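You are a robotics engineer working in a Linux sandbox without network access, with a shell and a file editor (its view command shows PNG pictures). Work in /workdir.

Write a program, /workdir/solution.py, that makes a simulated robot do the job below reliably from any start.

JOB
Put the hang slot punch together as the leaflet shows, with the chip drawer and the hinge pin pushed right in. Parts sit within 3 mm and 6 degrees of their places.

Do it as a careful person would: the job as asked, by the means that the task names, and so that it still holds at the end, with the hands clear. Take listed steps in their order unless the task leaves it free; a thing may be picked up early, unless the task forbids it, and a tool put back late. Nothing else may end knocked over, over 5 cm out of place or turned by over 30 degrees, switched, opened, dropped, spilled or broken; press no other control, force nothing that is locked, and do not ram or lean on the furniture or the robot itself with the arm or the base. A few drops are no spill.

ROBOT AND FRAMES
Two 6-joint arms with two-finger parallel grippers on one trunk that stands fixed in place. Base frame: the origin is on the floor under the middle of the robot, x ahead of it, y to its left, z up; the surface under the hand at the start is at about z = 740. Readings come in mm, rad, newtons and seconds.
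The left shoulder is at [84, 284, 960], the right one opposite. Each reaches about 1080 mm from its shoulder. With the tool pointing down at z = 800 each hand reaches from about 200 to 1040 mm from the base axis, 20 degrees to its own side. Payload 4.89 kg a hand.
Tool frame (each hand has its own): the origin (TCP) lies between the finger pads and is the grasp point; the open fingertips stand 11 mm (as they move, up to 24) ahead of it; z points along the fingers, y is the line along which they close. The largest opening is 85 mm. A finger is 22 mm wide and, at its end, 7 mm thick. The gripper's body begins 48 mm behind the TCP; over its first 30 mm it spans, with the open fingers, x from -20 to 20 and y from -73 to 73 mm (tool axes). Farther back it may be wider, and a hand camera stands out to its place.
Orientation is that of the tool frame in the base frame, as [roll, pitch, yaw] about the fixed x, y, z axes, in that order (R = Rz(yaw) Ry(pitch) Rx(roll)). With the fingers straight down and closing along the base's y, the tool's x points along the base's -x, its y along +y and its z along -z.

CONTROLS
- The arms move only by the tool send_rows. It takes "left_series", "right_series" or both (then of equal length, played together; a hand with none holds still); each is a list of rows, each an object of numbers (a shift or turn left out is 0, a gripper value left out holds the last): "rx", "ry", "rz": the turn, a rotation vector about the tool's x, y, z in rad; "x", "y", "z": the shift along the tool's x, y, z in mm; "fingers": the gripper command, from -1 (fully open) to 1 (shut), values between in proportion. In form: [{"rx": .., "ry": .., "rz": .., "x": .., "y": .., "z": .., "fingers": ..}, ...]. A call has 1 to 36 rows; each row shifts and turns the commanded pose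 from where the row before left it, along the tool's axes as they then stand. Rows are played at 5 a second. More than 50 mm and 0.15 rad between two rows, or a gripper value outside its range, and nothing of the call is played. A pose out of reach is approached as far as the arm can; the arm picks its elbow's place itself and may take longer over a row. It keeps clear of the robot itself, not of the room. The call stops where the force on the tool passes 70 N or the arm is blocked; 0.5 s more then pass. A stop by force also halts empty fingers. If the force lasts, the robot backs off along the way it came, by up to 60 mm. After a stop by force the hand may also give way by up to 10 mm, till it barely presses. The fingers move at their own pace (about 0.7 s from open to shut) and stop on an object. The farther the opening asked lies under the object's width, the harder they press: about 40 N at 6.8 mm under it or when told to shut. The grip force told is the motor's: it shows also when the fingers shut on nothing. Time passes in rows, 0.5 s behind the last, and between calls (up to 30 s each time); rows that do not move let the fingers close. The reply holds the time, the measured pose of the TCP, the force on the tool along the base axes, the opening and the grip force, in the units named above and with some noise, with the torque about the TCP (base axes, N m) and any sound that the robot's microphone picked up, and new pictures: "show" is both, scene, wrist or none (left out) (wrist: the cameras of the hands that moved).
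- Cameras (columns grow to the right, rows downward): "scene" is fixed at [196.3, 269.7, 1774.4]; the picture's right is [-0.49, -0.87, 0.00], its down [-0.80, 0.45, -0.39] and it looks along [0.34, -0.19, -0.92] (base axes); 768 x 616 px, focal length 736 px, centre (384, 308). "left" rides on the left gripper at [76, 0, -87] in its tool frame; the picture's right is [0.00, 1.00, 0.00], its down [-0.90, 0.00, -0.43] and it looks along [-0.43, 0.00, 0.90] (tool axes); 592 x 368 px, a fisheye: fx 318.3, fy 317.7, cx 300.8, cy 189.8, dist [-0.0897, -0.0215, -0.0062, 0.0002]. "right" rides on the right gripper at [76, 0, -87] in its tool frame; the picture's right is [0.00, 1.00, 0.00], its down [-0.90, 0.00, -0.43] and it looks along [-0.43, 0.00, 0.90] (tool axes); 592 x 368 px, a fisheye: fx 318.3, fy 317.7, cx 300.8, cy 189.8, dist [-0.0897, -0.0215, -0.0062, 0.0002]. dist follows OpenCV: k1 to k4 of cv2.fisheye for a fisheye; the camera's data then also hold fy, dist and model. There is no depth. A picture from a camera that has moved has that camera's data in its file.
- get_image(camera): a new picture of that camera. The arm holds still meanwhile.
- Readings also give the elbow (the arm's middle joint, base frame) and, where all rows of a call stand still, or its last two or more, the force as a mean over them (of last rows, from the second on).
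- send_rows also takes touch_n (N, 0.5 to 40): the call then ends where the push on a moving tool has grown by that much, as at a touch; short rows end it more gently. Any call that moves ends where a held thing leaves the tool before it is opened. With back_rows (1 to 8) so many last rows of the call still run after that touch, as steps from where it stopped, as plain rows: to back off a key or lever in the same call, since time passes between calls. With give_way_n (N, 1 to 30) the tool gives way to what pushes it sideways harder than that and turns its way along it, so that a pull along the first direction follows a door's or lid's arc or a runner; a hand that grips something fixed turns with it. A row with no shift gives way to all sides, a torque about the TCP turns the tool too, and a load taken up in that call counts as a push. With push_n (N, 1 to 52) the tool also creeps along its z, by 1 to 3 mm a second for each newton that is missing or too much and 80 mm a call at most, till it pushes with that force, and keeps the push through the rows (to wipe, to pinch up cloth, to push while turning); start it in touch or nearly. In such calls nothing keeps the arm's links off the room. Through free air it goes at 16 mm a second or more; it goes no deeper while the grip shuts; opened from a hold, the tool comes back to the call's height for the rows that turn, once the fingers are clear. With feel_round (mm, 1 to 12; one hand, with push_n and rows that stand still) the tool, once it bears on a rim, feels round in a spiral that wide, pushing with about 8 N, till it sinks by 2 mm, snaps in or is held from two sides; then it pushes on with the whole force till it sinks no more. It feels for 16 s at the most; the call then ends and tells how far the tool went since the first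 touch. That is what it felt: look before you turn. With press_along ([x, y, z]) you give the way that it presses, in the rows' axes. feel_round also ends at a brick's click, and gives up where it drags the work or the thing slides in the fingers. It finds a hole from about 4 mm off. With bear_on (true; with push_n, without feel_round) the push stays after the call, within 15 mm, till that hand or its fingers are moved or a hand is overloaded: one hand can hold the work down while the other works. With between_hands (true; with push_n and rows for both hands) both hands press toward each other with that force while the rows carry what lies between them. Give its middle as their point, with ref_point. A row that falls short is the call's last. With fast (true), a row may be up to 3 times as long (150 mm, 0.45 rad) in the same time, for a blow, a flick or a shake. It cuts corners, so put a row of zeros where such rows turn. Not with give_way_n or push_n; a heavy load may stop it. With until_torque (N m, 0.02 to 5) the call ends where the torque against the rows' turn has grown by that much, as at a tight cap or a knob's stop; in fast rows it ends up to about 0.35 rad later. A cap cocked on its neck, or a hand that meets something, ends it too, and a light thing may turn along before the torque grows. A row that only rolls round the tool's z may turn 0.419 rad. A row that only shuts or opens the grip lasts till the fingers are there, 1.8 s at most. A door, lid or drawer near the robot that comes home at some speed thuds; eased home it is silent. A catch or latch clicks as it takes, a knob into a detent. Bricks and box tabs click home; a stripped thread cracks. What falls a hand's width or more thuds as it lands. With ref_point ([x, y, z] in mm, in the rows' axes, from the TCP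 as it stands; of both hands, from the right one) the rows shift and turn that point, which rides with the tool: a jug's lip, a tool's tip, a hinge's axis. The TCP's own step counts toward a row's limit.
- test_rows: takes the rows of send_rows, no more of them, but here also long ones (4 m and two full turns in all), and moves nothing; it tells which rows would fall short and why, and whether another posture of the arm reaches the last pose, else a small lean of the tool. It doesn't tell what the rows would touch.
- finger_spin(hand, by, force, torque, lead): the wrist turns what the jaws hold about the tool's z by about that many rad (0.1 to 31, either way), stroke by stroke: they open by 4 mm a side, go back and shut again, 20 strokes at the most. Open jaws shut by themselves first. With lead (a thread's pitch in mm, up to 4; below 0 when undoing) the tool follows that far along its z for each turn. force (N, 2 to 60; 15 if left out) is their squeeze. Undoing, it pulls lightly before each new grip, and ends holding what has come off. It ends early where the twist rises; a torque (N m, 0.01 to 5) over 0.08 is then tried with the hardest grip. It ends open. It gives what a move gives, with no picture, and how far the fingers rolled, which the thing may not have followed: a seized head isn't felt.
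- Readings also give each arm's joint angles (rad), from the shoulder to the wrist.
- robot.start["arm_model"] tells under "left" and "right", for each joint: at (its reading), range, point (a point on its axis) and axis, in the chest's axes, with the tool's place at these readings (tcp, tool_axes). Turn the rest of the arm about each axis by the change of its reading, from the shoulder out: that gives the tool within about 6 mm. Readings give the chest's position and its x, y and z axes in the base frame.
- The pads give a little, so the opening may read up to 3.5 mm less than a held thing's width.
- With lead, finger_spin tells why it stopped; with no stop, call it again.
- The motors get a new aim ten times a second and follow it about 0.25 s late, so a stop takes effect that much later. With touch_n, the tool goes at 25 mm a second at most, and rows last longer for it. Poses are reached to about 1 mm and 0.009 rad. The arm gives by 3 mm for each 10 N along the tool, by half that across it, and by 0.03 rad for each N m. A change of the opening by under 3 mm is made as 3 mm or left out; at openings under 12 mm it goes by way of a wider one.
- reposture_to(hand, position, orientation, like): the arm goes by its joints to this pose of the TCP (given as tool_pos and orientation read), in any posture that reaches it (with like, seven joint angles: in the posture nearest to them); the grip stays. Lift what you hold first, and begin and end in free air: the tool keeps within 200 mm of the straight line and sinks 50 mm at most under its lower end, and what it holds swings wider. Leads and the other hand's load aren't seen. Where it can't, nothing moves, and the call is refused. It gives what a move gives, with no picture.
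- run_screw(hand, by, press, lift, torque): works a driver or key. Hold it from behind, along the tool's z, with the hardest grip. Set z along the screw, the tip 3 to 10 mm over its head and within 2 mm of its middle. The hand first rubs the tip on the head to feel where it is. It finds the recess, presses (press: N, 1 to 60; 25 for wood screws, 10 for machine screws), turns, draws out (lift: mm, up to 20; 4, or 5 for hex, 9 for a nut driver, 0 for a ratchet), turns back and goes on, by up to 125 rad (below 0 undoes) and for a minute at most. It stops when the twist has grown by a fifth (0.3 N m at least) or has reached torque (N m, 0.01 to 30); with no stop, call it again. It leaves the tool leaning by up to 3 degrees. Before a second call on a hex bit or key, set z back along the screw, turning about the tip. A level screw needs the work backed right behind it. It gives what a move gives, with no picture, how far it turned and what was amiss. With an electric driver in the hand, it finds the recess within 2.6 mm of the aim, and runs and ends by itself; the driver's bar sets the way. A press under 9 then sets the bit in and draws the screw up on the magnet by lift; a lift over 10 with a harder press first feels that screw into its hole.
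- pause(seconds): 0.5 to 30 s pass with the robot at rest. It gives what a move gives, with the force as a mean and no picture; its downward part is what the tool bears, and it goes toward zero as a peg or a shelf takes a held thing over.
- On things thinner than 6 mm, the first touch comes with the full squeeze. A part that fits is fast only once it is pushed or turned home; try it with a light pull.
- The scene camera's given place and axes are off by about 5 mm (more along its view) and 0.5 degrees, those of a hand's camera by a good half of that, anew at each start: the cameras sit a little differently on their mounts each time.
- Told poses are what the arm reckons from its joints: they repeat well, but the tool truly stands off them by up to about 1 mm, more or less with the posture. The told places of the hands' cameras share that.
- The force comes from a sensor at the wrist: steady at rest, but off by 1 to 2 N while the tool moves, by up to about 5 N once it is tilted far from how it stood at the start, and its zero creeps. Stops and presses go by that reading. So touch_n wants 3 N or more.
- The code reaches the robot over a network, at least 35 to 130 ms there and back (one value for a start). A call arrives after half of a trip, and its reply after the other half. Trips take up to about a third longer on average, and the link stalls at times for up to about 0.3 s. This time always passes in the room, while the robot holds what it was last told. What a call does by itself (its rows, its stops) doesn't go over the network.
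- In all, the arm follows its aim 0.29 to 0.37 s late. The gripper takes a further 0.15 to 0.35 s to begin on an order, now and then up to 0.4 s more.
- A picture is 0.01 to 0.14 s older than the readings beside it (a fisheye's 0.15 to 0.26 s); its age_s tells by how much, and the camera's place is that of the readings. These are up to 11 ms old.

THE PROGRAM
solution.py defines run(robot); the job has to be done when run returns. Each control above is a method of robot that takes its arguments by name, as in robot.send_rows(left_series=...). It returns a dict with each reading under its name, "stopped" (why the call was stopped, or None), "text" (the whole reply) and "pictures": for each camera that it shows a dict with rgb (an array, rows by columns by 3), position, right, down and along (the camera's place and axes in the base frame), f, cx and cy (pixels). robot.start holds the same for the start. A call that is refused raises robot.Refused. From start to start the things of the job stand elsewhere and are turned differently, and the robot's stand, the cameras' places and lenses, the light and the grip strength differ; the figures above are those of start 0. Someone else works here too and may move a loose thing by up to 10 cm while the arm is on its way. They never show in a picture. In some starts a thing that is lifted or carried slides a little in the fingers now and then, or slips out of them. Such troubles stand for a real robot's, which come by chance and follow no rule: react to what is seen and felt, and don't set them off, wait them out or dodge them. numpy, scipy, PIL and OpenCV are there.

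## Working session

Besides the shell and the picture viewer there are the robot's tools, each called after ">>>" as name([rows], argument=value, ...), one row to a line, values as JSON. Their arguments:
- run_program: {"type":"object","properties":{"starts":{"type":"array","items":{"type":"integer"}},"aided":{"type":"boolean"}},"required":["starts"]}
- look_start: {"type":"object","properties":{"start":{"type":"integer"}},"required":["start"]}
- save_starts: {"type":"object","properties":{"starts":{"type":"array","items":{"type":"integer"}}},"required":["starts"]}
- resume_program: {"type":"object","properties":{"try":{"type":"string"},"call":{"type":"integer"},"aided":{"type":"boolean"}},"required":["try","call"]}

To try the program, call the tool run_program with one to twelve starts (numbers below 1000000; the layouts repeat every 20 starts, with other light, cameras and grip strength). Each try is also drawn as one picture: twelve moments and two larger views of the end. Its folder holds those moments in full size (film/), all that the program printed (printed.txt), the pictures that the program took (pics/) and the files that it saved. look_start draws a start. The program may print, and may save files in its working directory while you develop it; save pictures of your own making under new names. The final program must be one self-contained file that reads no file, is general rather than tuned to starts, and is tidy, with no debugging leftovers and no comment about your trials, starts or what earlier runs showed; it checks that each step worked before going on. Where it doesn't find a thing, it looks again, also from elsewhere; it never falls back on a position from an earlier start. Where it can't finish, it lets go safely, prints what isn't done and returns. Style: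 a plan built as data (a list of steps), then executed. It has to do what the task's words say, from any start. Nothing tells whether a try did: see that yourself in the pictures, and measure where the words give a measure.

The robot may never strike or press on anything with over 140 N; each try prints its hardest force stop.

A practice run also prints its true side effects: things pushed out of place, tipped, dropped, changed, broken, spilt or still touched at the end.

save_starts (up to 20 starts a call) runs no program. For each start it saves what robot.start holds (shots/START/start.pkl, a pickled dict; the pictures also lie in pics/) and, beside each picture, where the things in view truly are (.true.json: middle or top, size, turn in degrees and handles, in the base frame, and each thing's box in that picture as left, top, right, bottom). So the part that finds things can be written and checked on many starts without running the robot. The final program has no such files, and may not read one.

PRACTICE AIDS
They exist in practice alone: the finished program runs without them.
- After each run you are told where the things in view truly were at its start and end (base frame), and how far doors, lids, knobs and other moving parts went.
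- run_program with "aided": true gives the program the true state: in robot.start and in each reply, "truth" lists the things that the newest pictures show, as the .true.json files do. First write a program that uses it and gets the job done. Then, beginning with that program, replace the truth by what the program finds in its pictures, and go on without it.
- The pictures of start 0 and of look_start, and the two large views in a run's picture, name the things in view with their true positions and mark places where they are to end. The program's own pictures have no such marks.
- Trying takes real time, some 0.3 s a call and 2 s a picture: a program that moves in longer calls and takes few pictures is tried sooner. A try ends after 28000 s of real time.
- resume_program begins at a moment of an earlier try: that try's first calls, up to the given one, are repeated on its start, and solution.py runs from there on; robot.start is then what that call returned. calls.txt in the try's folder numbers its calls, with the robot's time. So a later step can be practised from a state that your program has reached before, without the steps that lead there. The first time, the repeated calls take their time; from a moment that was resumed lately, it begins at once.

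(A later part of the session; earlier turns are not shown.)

View /workdir/tmp/leaf0.png

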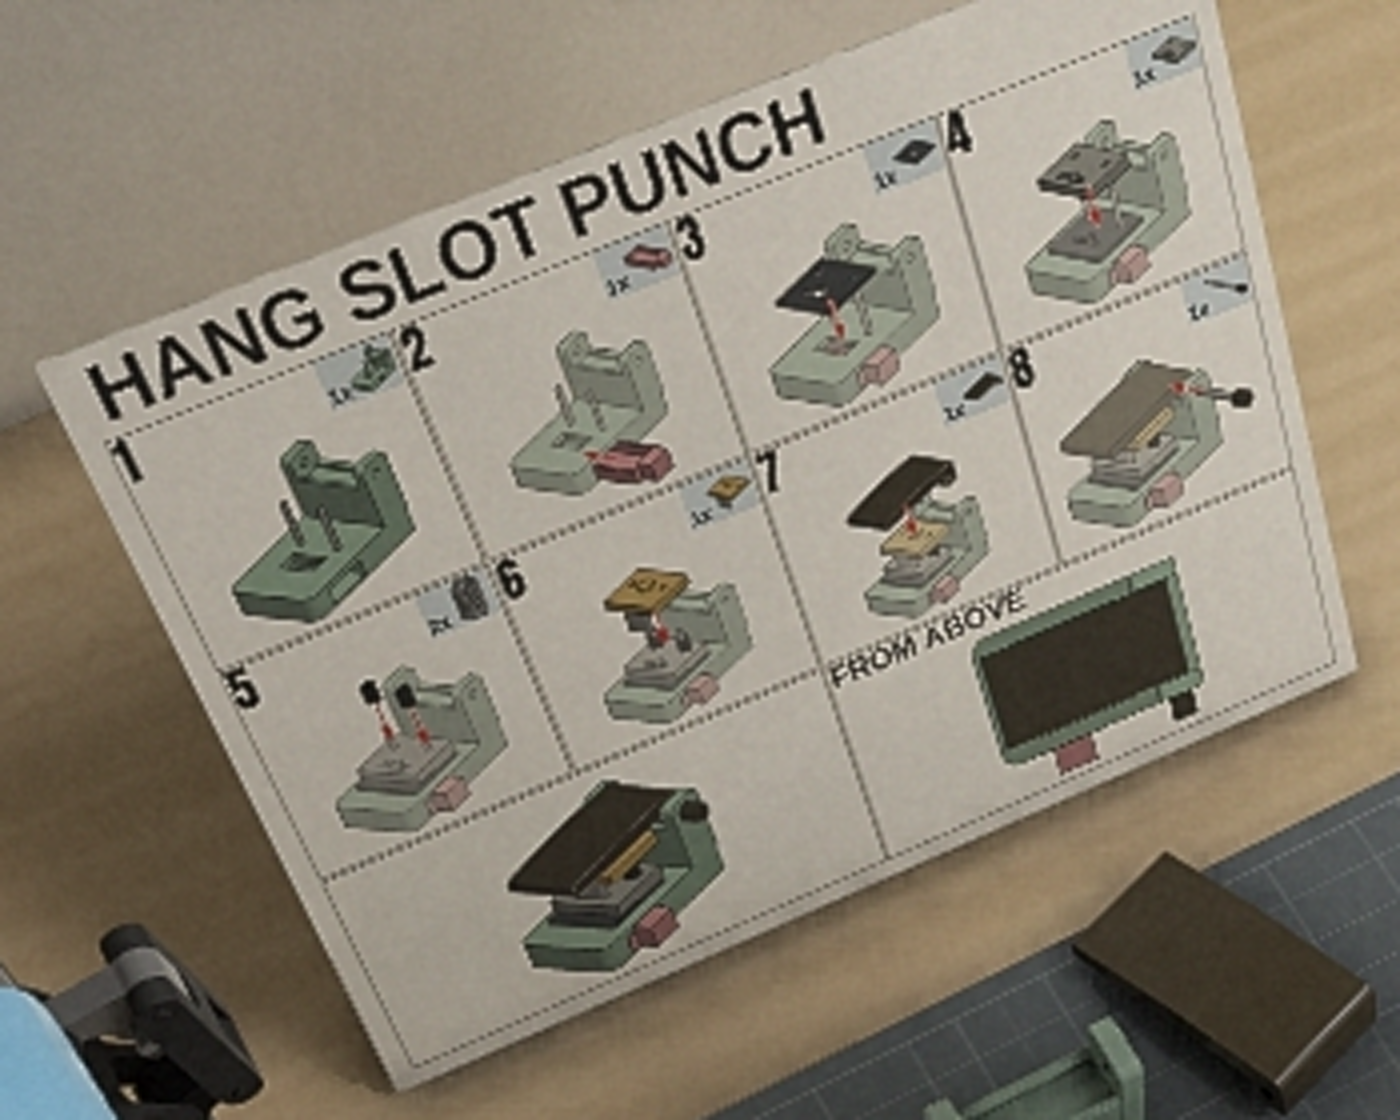

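View /workdir/tmp/scenes0.png

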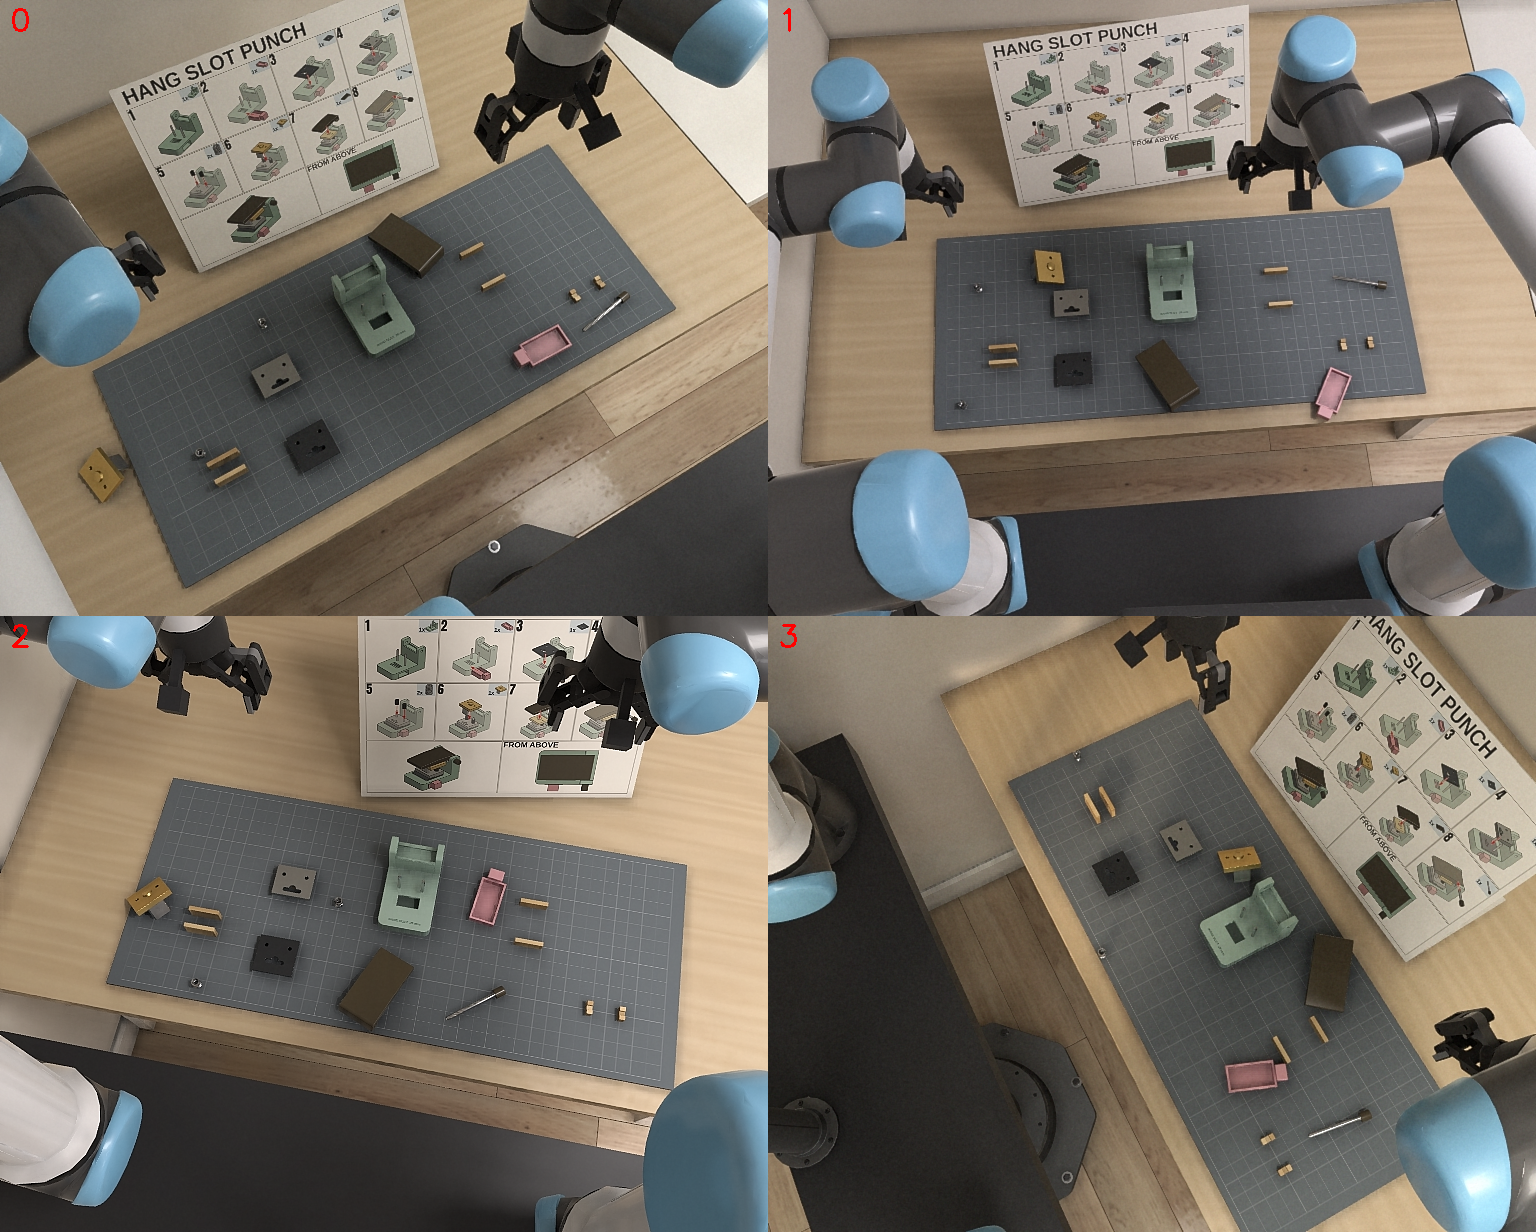

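View /workdir/tmp/scenes1.png

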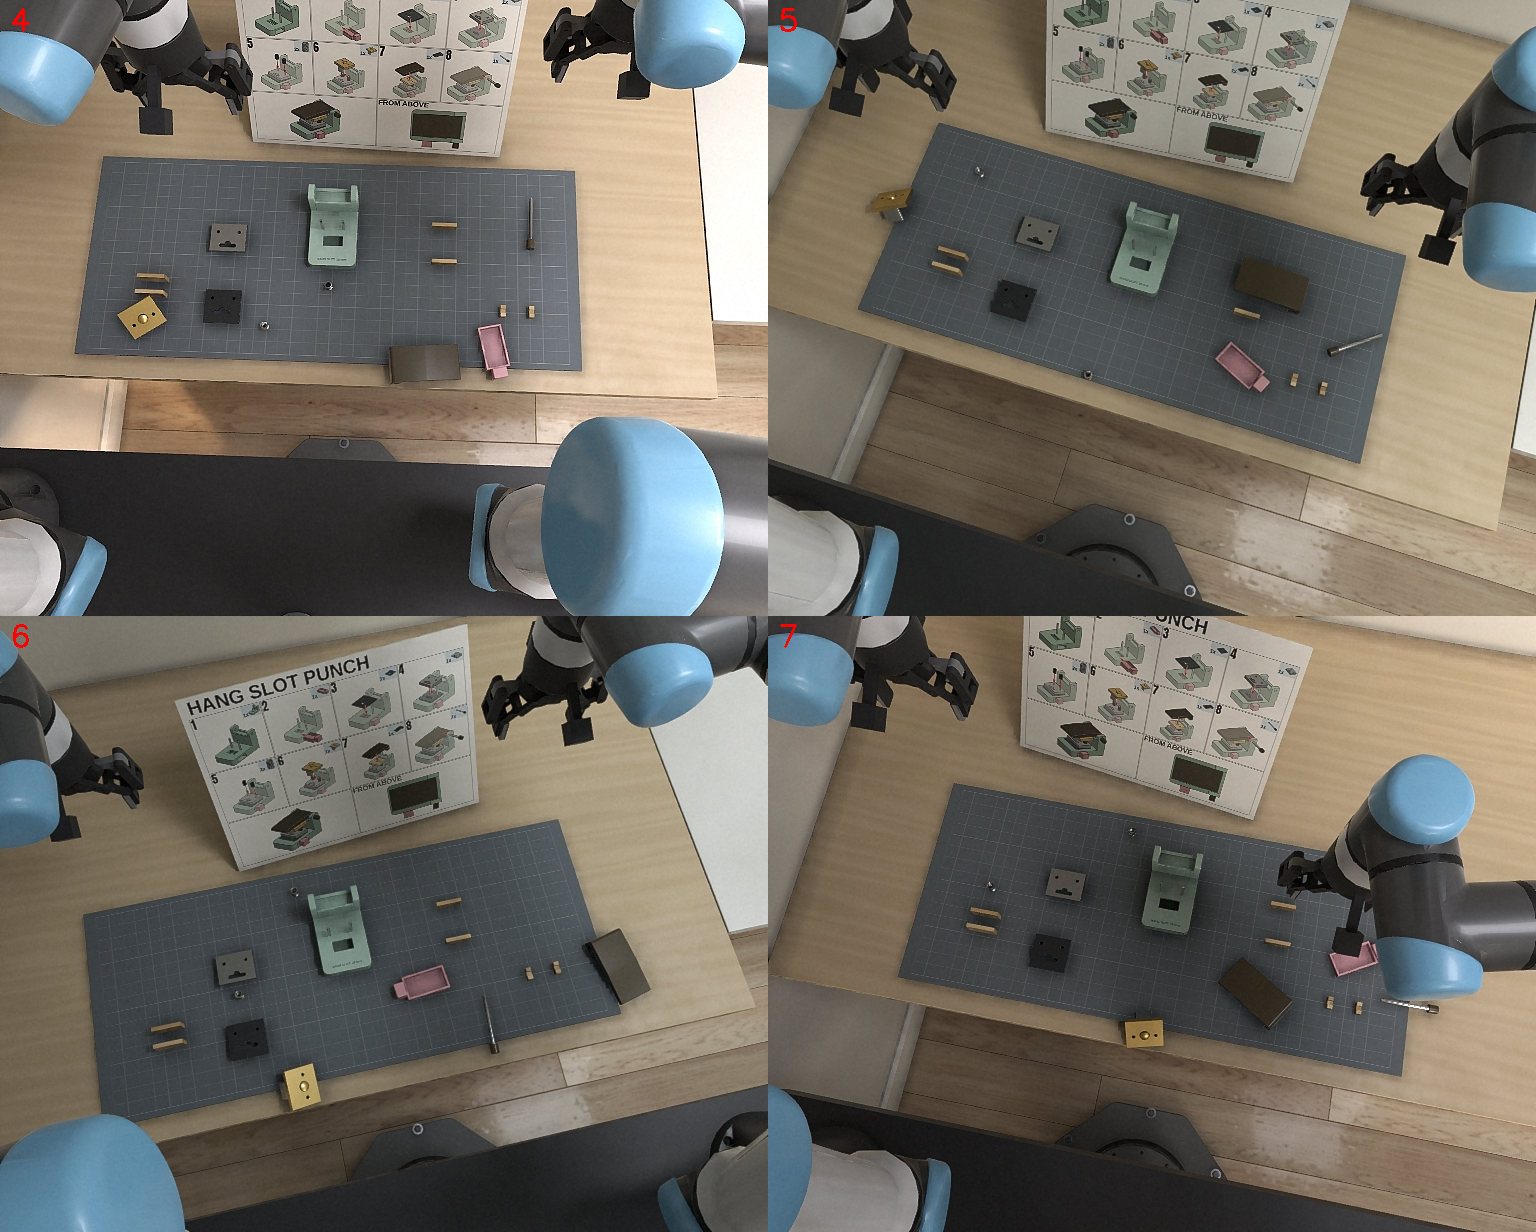

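View /workdir/tmp/scenes2.png

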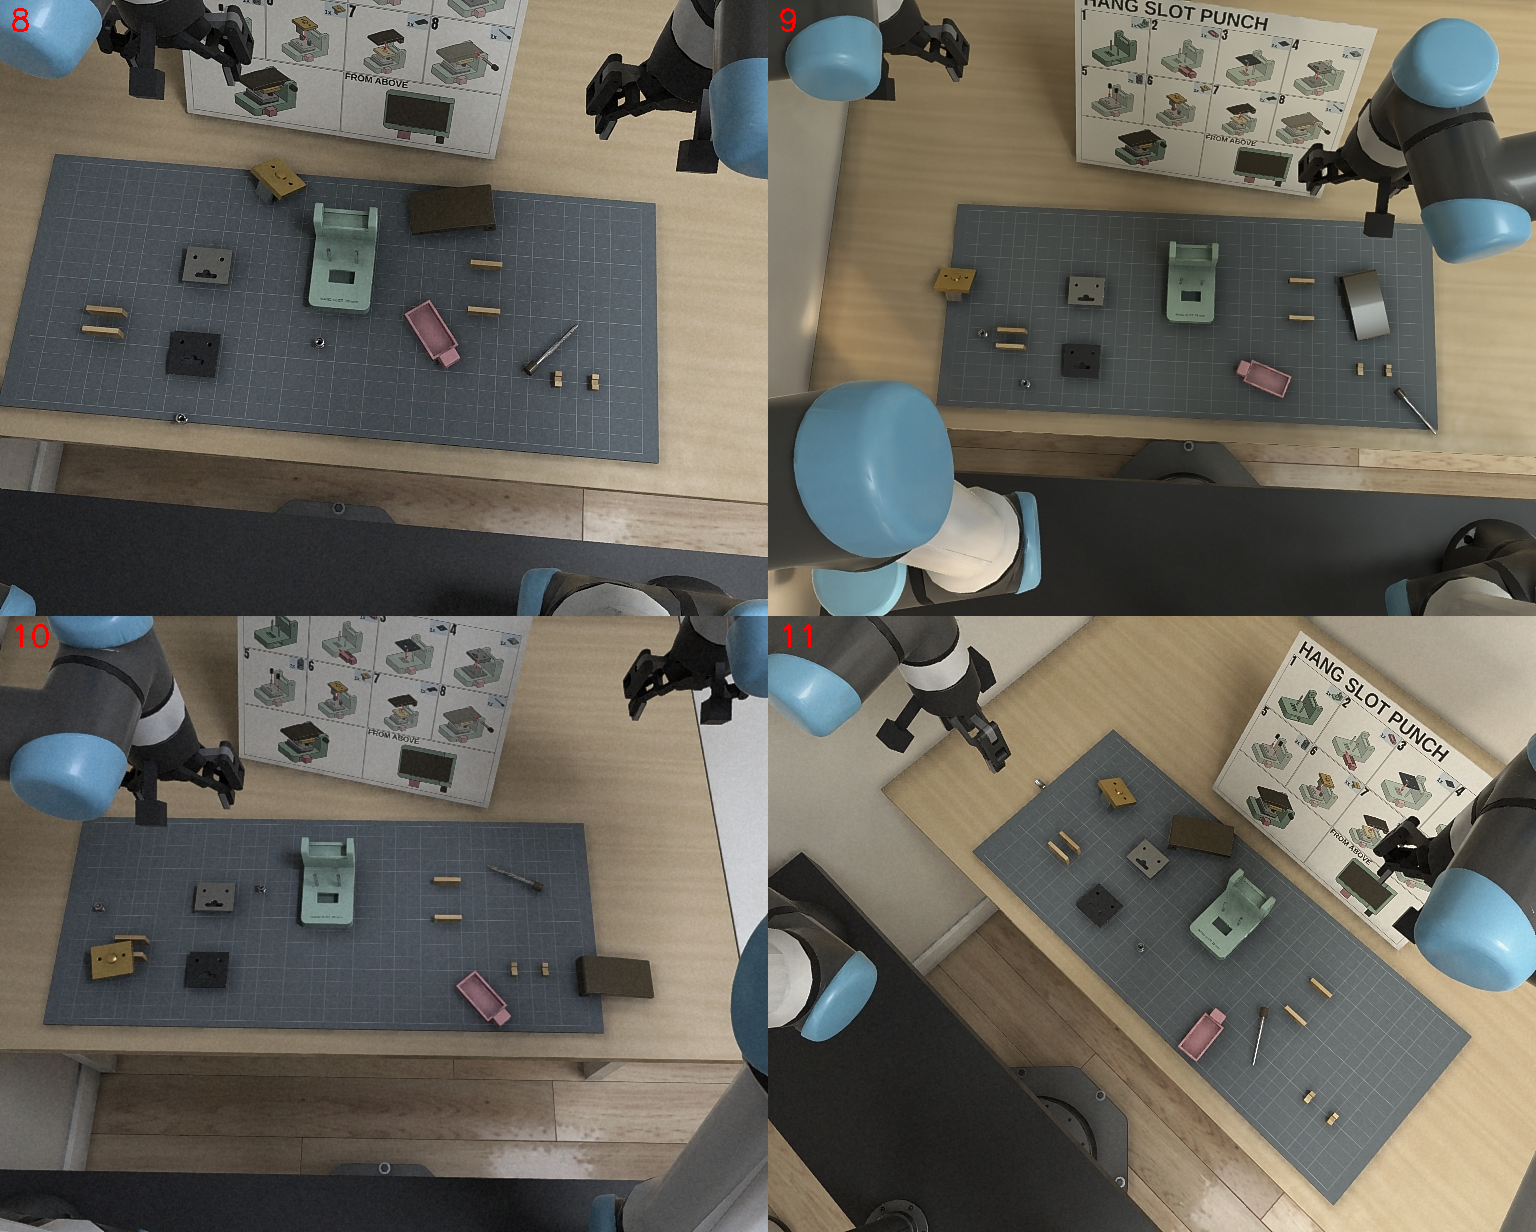

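View /workdir/tmp/scenes3.png

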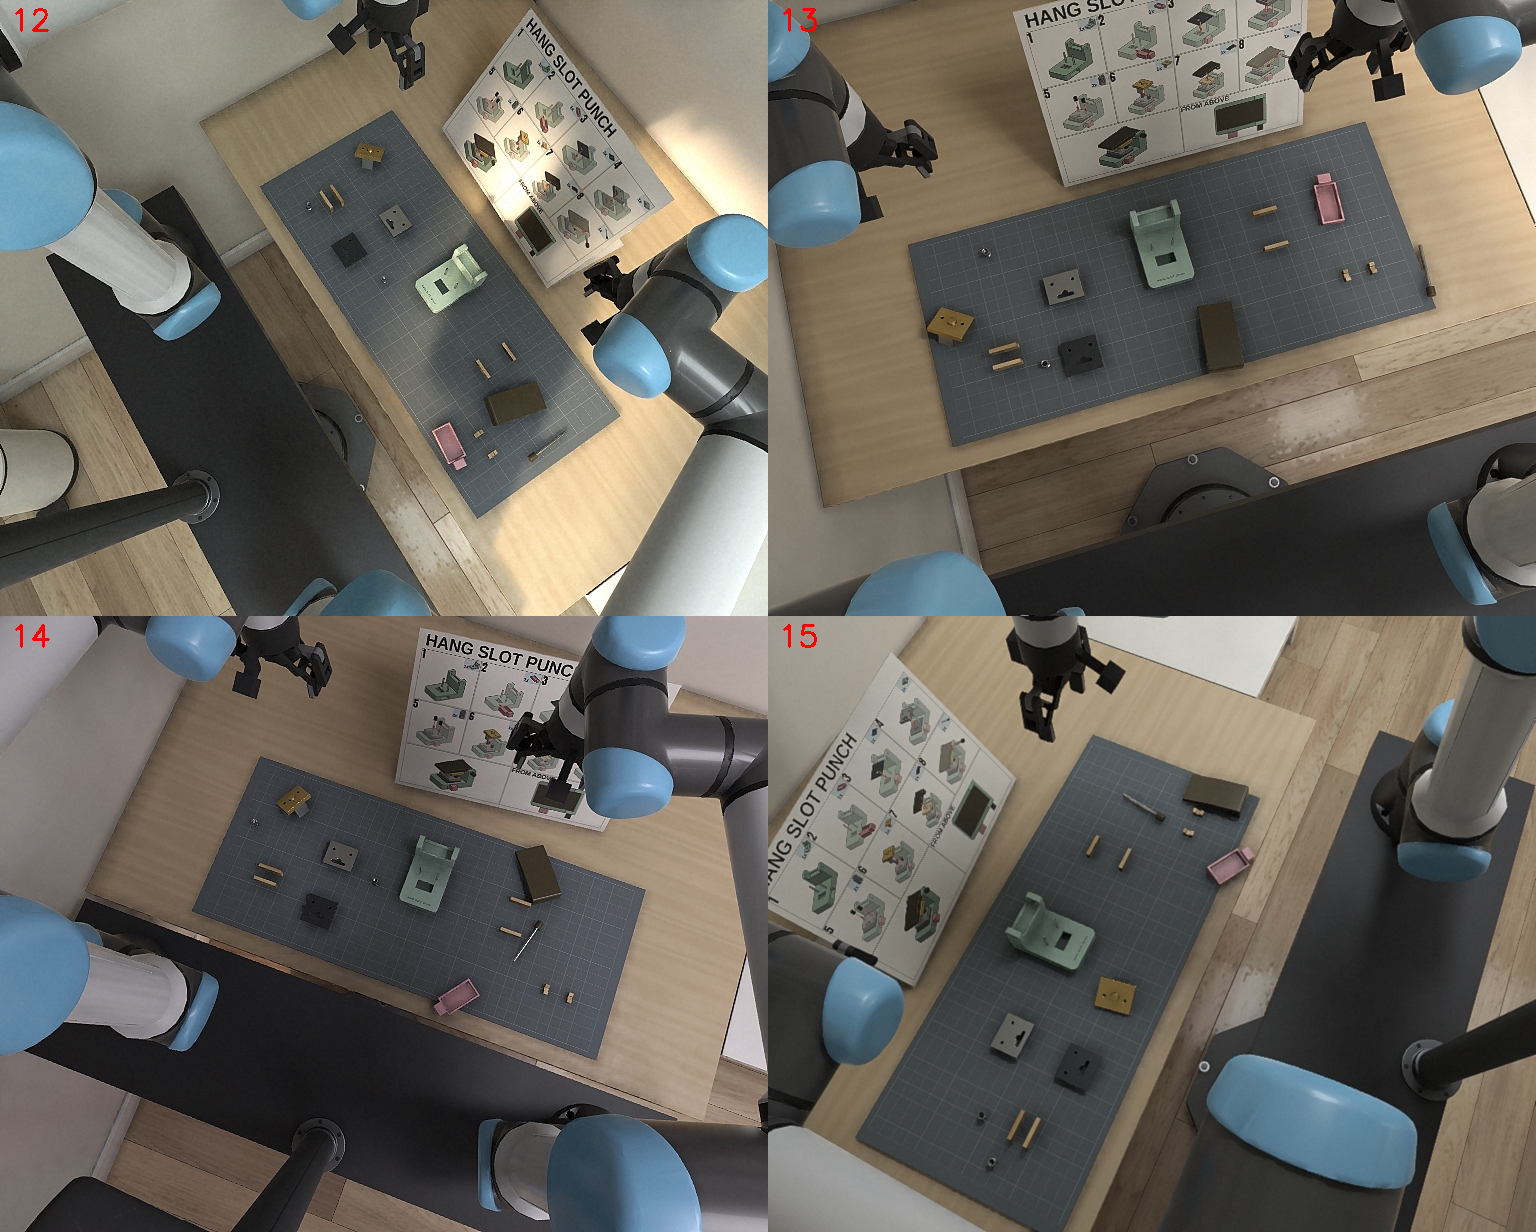

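View /workdir/tmp/scenes4.png

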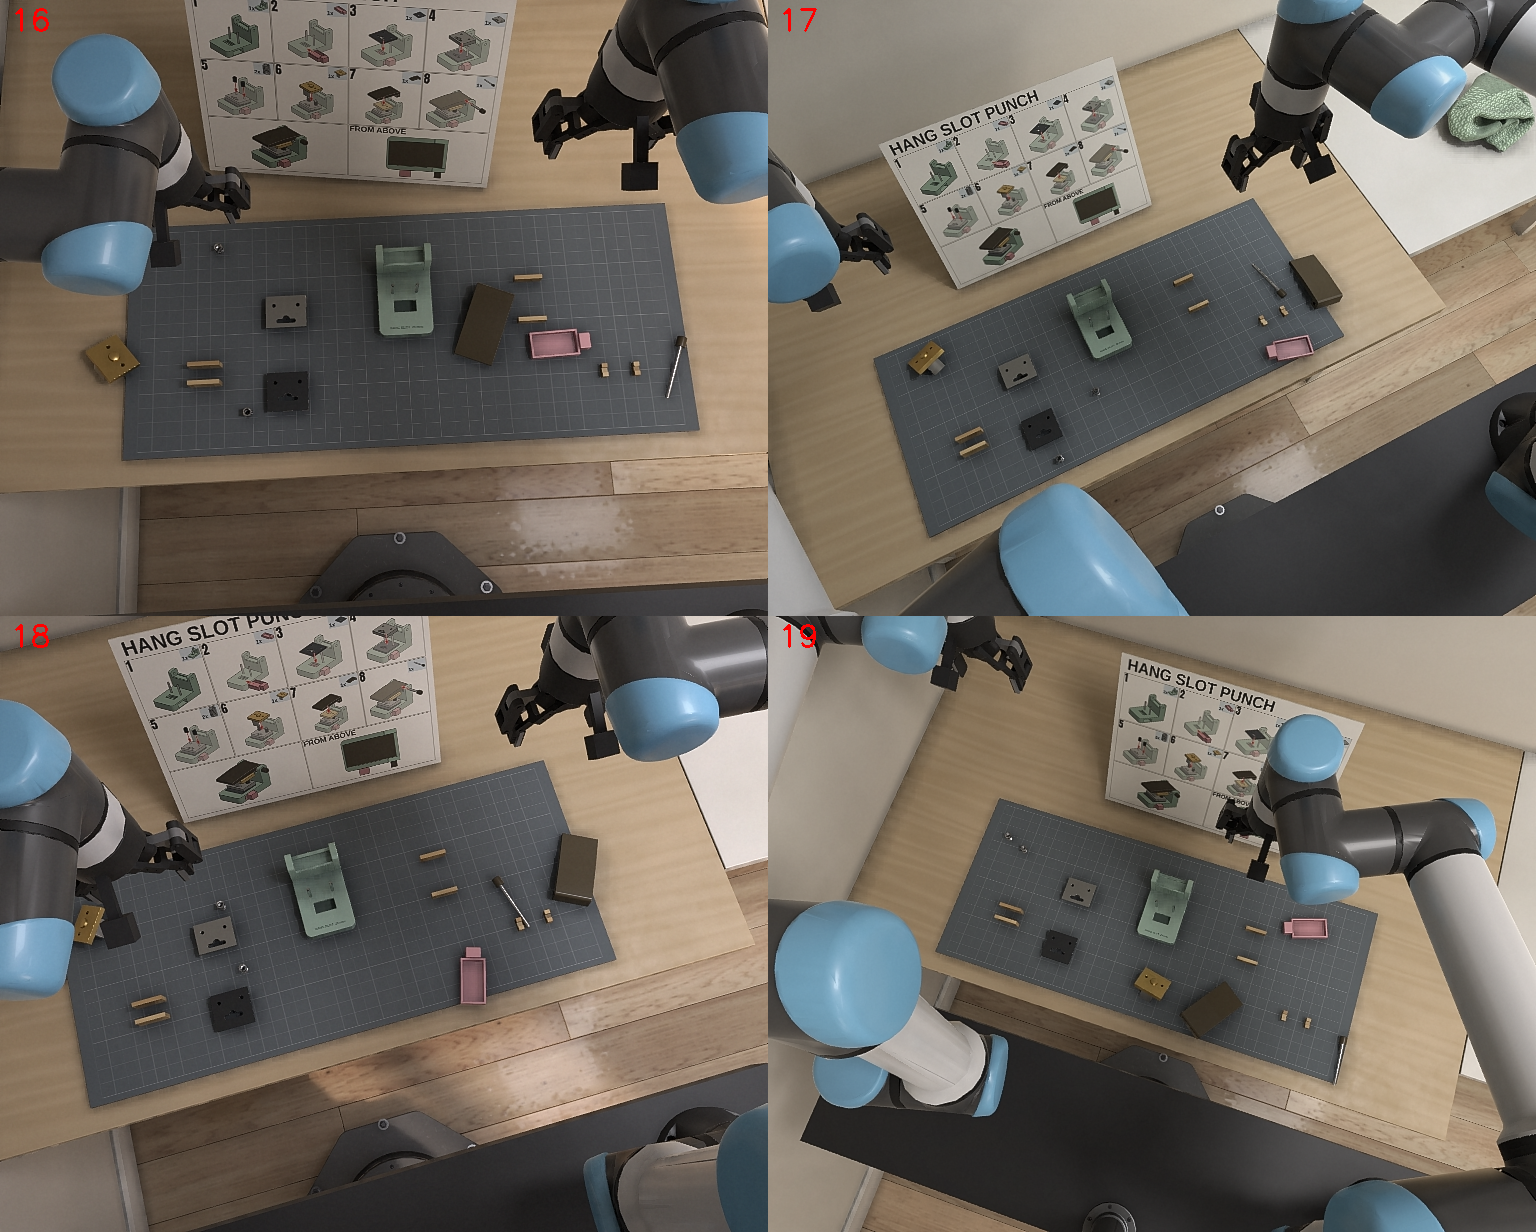

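```bash
mkdir -p /workdir/dev && cd /workdir && cat > dev/base0.py <<'EOF'
import math, pickle, time
import numpy as np
import cv2
from scipy.spatial.transform import Rotation as Rot

def pose(R=None, p=(0, 0, 0)):
    T = np.eye(4)
    if R is not None:
        T[:3, :3] = R
    T[:3, 3] = p
    return T
def inv(T):
    return pose(T[:3, :3].T, -T[:3, :3].T @ T[:3, 3])
def rx(a): return Rot.from_rotvec([math.radians(a), 0, 0]).as_matrix()
def ry(a): return Rot.from_rotvec([0, math.radians(a), 0]).as_matrix()
def rz(a): return Rot.from_rotvec([0, 0, math.radians(a)]).as_matrix()
DOWN = np.diag([-1.0, 1.0, -1.0])
CAM = pose(np.array([[0, 1, 0], [-0.9023, 0, -0.4311], [-0.4311, 0, 0.9023]]).T, [76, 0, -87])

class Rig:
    def __init__(self, robot):
        self.robot = robot
        self.last = robot.start
        self.shots = []
    def tool(self, h):
        return pose(Rot.from_euler('xyz', self.last[h + '_orientation']).as_matrix(), self.last[h + '_tool_pos'])
    def rows(self, A, B, step=45.0, turn=0.14):
        rv = Rot.from_matrix(A[:3, :3].T @ B[:3, :3]).as_rotvec()
        d = B[:3, 3] - A[:3, 3]
        n = max(1, int(math.ceil(max(np.linalg.norm(d) / step, np.linalg.norm(rv) / turn))))
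        out = []
        for i in range(n):
            R = A[:3, :3] @ Rot.from_rotvec(rv * i / n).as_matrix()
            s = R.T @ d / n
            out.append(dict(x=float(s[0]), y=float(s[1]), z=float(s[2]), rx=float(rv[0] / n), ry=float(rv[1] / n), rz=float(rv[2] / n)))
        return out
    def send(self, h, rows, **kw):
        for i in range(0, len(rows), 36):
            self.last = self.robot.send_rows(**{h + '_series': rows[i:i + 36]}, **kw)
            if self.last['stopped']:
                print('STOP', self.last['stopped'])
                break
        return self.last
    def move(self, h, *Ts, step=45.0, **kw):
        A = self.tool(h)
        rows = []
        for B in Ts:
            rows += self.rows(A, B, step)
            A = B
        r = self.send(h, rows, **kw)
        E = inv(A) @ self.tool(h)
        print('move', h, np.round(A[:3, 3], 1), 'err', np.round(E[:3, 3], 2), np.round(Rot.from_matrix(E[:3, :3]).as_rotvec(), 4))
        return r
    def shot(self, cam, tag=''):
        r = self.robot.get_image(camera=cam)
        p = dict(r['pictures'][cam])
        p['tag'] = tag; p['cam'] = cam
        p['truth'] = r.get('truth')
        p['reply'] = {k: v for k, v in r.items() if k not in ('pictures', 'truth')}
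        p['before'] = {k: v for k, v in self.last.items() if k not in ('pictures', 'truth')}
        self.shots.append(p)
        return p
    def dump(self):
        pickle.dump(self.shots, open('shots.pkl', 'wb'))

def view(target, dist, yaw, tilt, side=0.0):
    """tool pose: tool tilted about its y by tilt; the camera axis passes through target."""
    R = rz(yaw) @ DOWN @ ry(tilt) @ rx(side)
    C = R @ CAM[:3, :3]
    cam = np.array(target, float) - dist * C[:, 2]
    return pose(R, cam - R @ CAM[:3, 3])
EOF
cat dev/base0.py > solution.py; cat >> solution.py <<'EOF'

def run(robot):
    g = Rig(robot)
    tr = {}
    for t in robot.start['truth']:
        tr.setdefault(t['name'], []).append(t)
    print(robot.start['truth'])
    b = np.array(tr['slot punch body'][0]['centre'])
    try:
        h = 'right'
        g.move('left', pose(DOWN, [500, 480, 1050]))
        def go(T, tag):
            A = g.tool(h); U = A.copy(); U[2, 3] = max(A[2, 3], 900); V = T.copy(); V[2, 3] = max(T[2, 3], 900)
            g.move(h, U, V, T)
            g.robot.pause(seconds=0.5)
            g.shot(h, tag)
        go(view(b, 190, 0, 0), 'body')
        print(g.last['text'])
        print(g.shots[-1]['reply'])
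        go(view(b + [-20, 0, 0], 170, 0, 25), 'body top')
        go(view(b + [25, 0, 20], 150, 0, 25), 'body top rear')
        go(view(b, 170, 90, 0), 'body from right')
        go(view(b + [0, -20, 0], 140, 90, -35), 'body from right low')
        go(view(b + [0, -20, 0], 150, 60, -30), 'body from right front')
        go(view(b + [0, 0, 0], 160, 0, -30), 'body from front low')
        for n in ['chip drawer', 'hinge pin', 'slot punch lever']:
            c = np.array(tr[n][0]['centre'])
            go(view(c, 140, 0, 20), n + ' top')
            go(view(c, 140, 90, -20), n + ' from right')
            if n != 'slot punch lever':
                go(view(c, 140, 0, -20), n + ' from front')
        g.move(h, pose(g.tool(h)[:3, :3], g.tool(h)[:3, 3] + [0, 0, 150]), pose(DOWN, [450, -350, 1000]))
        h = 'left'
        go(view(b + [0, 20, 0], 160, -90, -20), 'body from left')
        for n in ['die plate', 'guide block', 'return spring', 'punch head']:
            c = np.array(tr[n][0]['centre'])
            go(view(c, 135, 0, 20), n + ' top')
            go(view(c, 130, 0, -30), n + ' from front')
            go(view(c, 130, -90 if n != 'punch head' else 90, -25), n + ' from side')
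    finally:
        g.dump()
EOF
```

```text
(no output)
```

>>> run_program(starts=[0], aided=true)

```text
start 0: the program ran to its end; ended at 142 s after 86 calls; force stops 0; side effects: none; picture: runs/002_start0/film.png
truly, at the start (base frame, mm): chip drawer middle [408.0, -100.0, 754.0], turned 89.0 degrees; die plate middle [444.0, 254.0, 756.0], turned -90.0 degrees; guide block middle [558.0, 254.0, 757.0], turned -90.0 degrees; return spring middle [511.0, 394.0, 754.0], turned 81.0 degrees; return spring middle [643.0, 236.0, 754.0], turned -48.0 degrees; punch head middle [551.0, 519.0, 748.0], turned 13.0 degrees; slot punch lever middle [652.0, -14.0, 753.0], turned 109.0 degrees; hinge pin middle [408.0, -216.0, 751.0], turned -80.0 degrees; slot punch body middle [574.0, 84.0, 781.0], turned -90.0 degrees; grey work mat middle [532.0, 84.0, 755.0], turned -90.0 degrees; punch leaflet middle [857.0, 70.0, 873.0], turned -92.0 degrees
truly, at the end (base frame, mm): chip drawer middle [408.0, -100.0, 754.0], turned 89.0 degrees; die plate middle [444.0, 254.0, 756.0], turned -90.0 degrees; guide block middle [558.0, 254.0, 757.0], turned -90.0 degrees; return spring middle [511.0, 394.0, 754.0], turned 81.0 degrees; return spring middle [643.0, 236.0, 754.0], turned -48.0 degrees; punch head middle [551.0, 519.0, 748.0], turned 13.0 degrees; slot punch lever middle [652.0, -14.0, 753.0], turned 109.0 degrees; hinge pin middle [409.0, -216.0, 751.0], turned -80.0 degrees; grey work mat middle [532.0, 84.0, 755.0], turned -90.0 degrees; slot punch body middle [574.0, 84.0, 781.0], turned -90.0 degrees
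1.0, -268.9, 1296.1]
right joints allow a turn about the tool's z of: [2.443, -3.665]
chest position: [-0.4, 0.0, 960.1]
chest axes: [[1.0, 0.0001, 0.0002], [-0.0001, 1.0, 0.0001], [-0.0002, -0.0001, 1.0]]
{'stopped': None, 'text': 'taken', 'taken': ''}
move right [584.5  84.  840. ] err [-0.97 -0.1   0.46] [ 0.0003 -0.0003 -0.0014]
move right [629.7  84.  840. ] err [ 0.12 -0.6  -0.25] [ 0.0011 -0.0003 -0.0014]
move right [574.   86.7 847.4] err [-0.59  0.2  -0.11] [0.0006 0.003  0.0092]
move right [574.   54.3 822.2] err [-3.74 -2.1  -5.09] [ 0.0156 -0.0084 -0.0169]
move right [566.8  51.6 828.5] err [4.06 1.75 4.62] [-0.0159  0.0125  0.012 ]
move right [551.4  84.  834.2] err [ 0.26  0.5  -0.15] [ 0.0008  0.0016 -0.0066]
move right [ 436.2 -100.   785.6] err [ 0.32 -0.3   0.44] [0.004  0.0019 0.0043]
move right [408.  -98.7 796.3] err [-0.88  0.5   0.64] [ 0.006  -0.0019  0.0011]
move right [ 409.3 -100.   796.3] err [-0.38 -0.7   0.25] [0.0005 0.0011 0.0004]
move right [ 436.2 -216.   782.6] err [ 0.21  0.   -0.14] [-0.0004  0.0029 -0.0034]
move right [ 408.  -214.7  793.3] err [-0.32 -0.8   0.44] [ 0.0023 -0.0019  0.0021]
move right [ 409.3 -216.   793.3] err [ 0.5  -0.2   0.35] [-0.0001 -0.0069 -0.0015]
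move right [680.2 -14.  784.6] err [-0.71  0.8   1.23] [ 0.0028  0.0039 -0.0034]
move right [652.  -12.7 795.3] err [-0.33  0.4  -0.2 ] [-0.0002  0.0021  0.0011]
move right [ 450. -350. 1000.] err [ 0.6 -0.9  0.8] [-0.0066 -0.      0.0036]
move left [574.  117.  837.3] err [-0.55 -0.5  -1.17] [ 0.0022 -0.0009  0.0017]
move left [472.6 254.  782.6] err [-0.21  0.5   1.55] [ 0.001  -0.0001  0.0015]
move left [446.1 254.  792.2] err [ 0.54 -0.5  -0.52] [-0.0048 -0.0014  0.0014]
move left [444.  248.7 791.9] err [-0.6   1.   -0.06] [-0.0003 -0.0057 -0.002 ]
move left [586.6 254.  783.6] err [ 0.03 -0.1  -0.28] [-0.003   0.0019 -0.0015]
move left [560.1 254.  793.2] err [ 1.23  0.1  -0.34] [-0.0004 -0.0024 -0.0014]
move left [558.  248.7 792.9] err [-0.21  0.1   0.31] [0.0012 0.0033 0.0016]
move left [539.6 394.  780.6] err [-0.29  0.2   0.02] [ 0.006  -0.0001  0.0015]
move left [513.1 394.  790.2] err [-0.08 -0.1   0.19] [-0.0033 -0.0024  0.0057]
move left [511.  388.7 789.9] err [ 0.36 -0.1   0.82] [ 0.0002 -0.0067 -0.0029]
move left [579.6 519.  774.6] err [ 0.34  0.9  -1.13] [-0.0037  0.0009 -0.0053]
move left [553.1 519.  784.2] err [ 0.25 -0.5  -0.24] [0.0024 0.0016 0.0014]
move left [551.  524.3 783.9] err [0.74 0.3  0.2 ] [ 0.0017 -0.0037  0.0002]
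```

```bash
cd /workdir; ls runs/002_start0 runs/002_start0/pics | head -30; head -c 4500 runs/002_start0/printed.txt | tail -c 2800; echo; head -30 runs/002_start0/calls.txt | cut -c1-200
cat > dev/mont.py <<'EOF'
import sys, pickle, numpy as np, cv2
def mont(ims, cols, path):
    h = max(i.shape[0] for i in ims); w = max(i.shape[1] for i in ims)
    ims = [np.pad(i, ((0, h - i.shape[0]), (0, w - i.shape[1]), (0, 0))) for i in ims]
    while len(ims) % cols: ims.append(np.zeros_like(ims[0]))
    g = np.vstack([np.hstack(ims[i:i + cols]) for i in range(0, len(ims), cols)])
    cv2.imwrite(path, g[:, :, ::-1])
def lab(im, s):
    im = np.ascontiguousarray(im).copy(); cv2.putText(im, s, (5, 16), 0, 0.55, (255, 255, 0), 1, cv2.LINE_AA); return im
if __name__ == '__main__':
    sh = pickle.load(open(sys.argv[1], 'rb'))
    idx = eval(sys.argv[2]); cols = int(sys.argv[3]); sc = float(sys.argv[4]) if len(sys.argv) > 4 else 1
    mont([lab(cv2.resize(sh[i]['rgb'], None, fx=sc, fy=sc, interpolation=cv2.INTER_CUBIC), f"{i} {sh[i]['tag']}") for i in idx], cols, 'tmp/m.png')
EOF
python3 dev/mont.py runs/002_start0/shots.pkl "[0,1,2,3,4,5,6,15]" 2 1.4
```

```text
runs/002_start0:
calls.txt
film
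film.png
pics
printed.txt
shots.pkl
solution.py

runs/002_start0/pics:
000_left.json
000_left.png
000_right.json
000_right.png
000_scene.json
000_scene.png
005_right.json
005_right.png
008_right.json
008_right.png
012_right.json
012_right.png
016_right.json
016_right.png
019_right.json
019_right.png
023_right.json
023_right.png
027_right.json
027_right.png
[ 0.0004 -0.     -0.0016]
t: 4.0
left_tool_pos: [499.7, 479.6, 1050.1]
left_orientation: [3.141, 0.0, -3.14]
left_wrist_force: [0.6, 0.5, -0.2]
left_moment: [-0.07, 0.1, 0.0]
left_grip_width: 85.2
left_grip_force: 0.1
left_joint angles: [-0.442, -0.138, 0.0, 1.937, 1.799, 1.571, -0.44]
left_elbow: [10.1, 389.1, 1381.0]
right_tool_pos: [568.0, 84.0, 865.7]
right_orientation: [3.142, 0.0, -3.14]
right_wrist_force: [-0.4, 1.0, -0.4]
right_moment: [-0.16, -0.06, 0.02]
right_grip_width: 85.2
right_grip_force: 0.1
right_joint angles: [0.593, 0.658, 0.0, 1.415, 2.073, 1.571, 0.592]
right_elbow: [271.0, -268.9, 1296.1]
right joints allow a turn about the tool's z of: [2.443, -3.665]
chest position: [-0.4, 0.0, 960.1]
chest axes: [[1.0, 0.0001, 0.0002], [-0.0001, 1.0, 0.0001], [-0.0002, -0.0001, 1.0]]
{'stopped': None, 'text': 'taken', 'taken': ''}
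move right [584.5  84.  840. ] err [-0.97 -0.1   0.46] [ 0.0003 -0.0003 -0.0014]
move right [629.7  84.  840. ] err [ 0.12 -0.6  -0.25] [ 0.0011 -0.0003 -0.0014]
move right [574.   86.7 847.4] err [-0.59  0.2  -0.11] [0.0006 0.003  0.0092]
move right [574.   54.3 822.2] err [-3.74 -2.1  -5.09] [ 0.0156 -0.0084 -0.0169]
move right [566.8  51.6 828.5] err [4.06 1.75 4.62] [-0.0159  0.0125  0.012 ]
move right [551.4  84.  834.2] err [ 0.26  0.5  -0.15] [ 0.0008  0.0016 -0.0066]
move right [ 436.2 -100.   785.6] err [ 0.32 -0.3   0.44] [0.004  0.0019 0.0043]
move right [408.  -98.7 796.3] err [-0.88  0.5   0.64] [ 0.006  -0.0019  0.0011]
move right [ 409.3 -100.   796.3] err [-0.38 -0.7   0.25] [0.0005 0.0011 0.0004]
move right [ 436.2 -216.   782.6] err [ 0.21  0.   -0.14] [-0.0004  0.0029 -0.0034]
move right [ 408.  -214.7  793.3] err [-0.32 -0.8   0.44] [ 0.0023 -0.0019  0.0021]
move right [ 409.3 -216.   793.3] err [ 0.5  -0.2   0.35] [-0.0001 -0.0069 -0.0015]
move right [680.2 -14.  784.6] err [-0.71  0.8   1.23] [ 0.0028  0.0039 -0.0034]
move right [652.  -12.7 795.3] err [-0.33  0.4  -0.2 ] [-0.0002  0.0021  0.0011]
move right [ 450. -350. 1000.] err [ 0.6 -0.9  0.8] [-0.0066 -0.      0.0036]
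move left [574.  117.  837.3] err [-0.55 -0.5  -1.17] [ 0.0022 -0.0009  0.0017]
move left [472.6 254.  782.6] err [-0.21  0.5   1.55] [ 0.001  -0.0001  0.0015]
move left [446.1 254.  792.2] err [ 0.54 -0.5  -0.52] [-0.0048 -0.0014  0.0014]
move left [444.  248.7 791.9] err [-0.6   1.   -0.06] [-0.0003 -0.0057 -0.002 ]
move left [586.6 254.  783.6] err [ 0.03 -0.1  -0.28] [-0.003   0.0019 -0.0015]
move left [560.1 254.  793.2] err [ 1.23  0.1  -0.34] [-0.0004 -0.0024 -0.0014]
move left [558.  248.7 792.9] err [-0.21  0.1   0.31] [0.0012 0.0033 0.0016]
move left [539.6 394.  780.6] err [-0.29  0.2   0.02] [ 0.006  -0.0001  0.0015]
move left [513.1 394.  790.2] err [-0.08 -0.1   0.19] [-0.0033 -0.0024  0.0057]
move left [511. 
1 1.5 s send_rows
2 4.0 s send_rows
3 5.2 s pause
4 5.3 s get_image
5 7.4 s send_rows
6 8.5 s pause
7 8.6 s get_image
8 10.3 s send_rows
9 11.5 s pause
10 11.6 s get_image
11 15.5 s send_rows
12 16.6 s pause
13 16.8 s get_image
14 19.3 s send_rows
15 20.4 s pause
16 20.5 s get_image
17 22.8 s send_rows
18 23.9 s pause
19 24.1 s get_image
20 27.2 s send_rows
21 28.3 s pause
22 28.4 s get_image
23 31.5 s send_rows
24 32.6 s pause
25 32.7 s get_image
26 37.3 s send_rows
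27 38.4 s pause
28 38.5 s get_image
29 42.8 s send_rows
30 43.9 s pause
```

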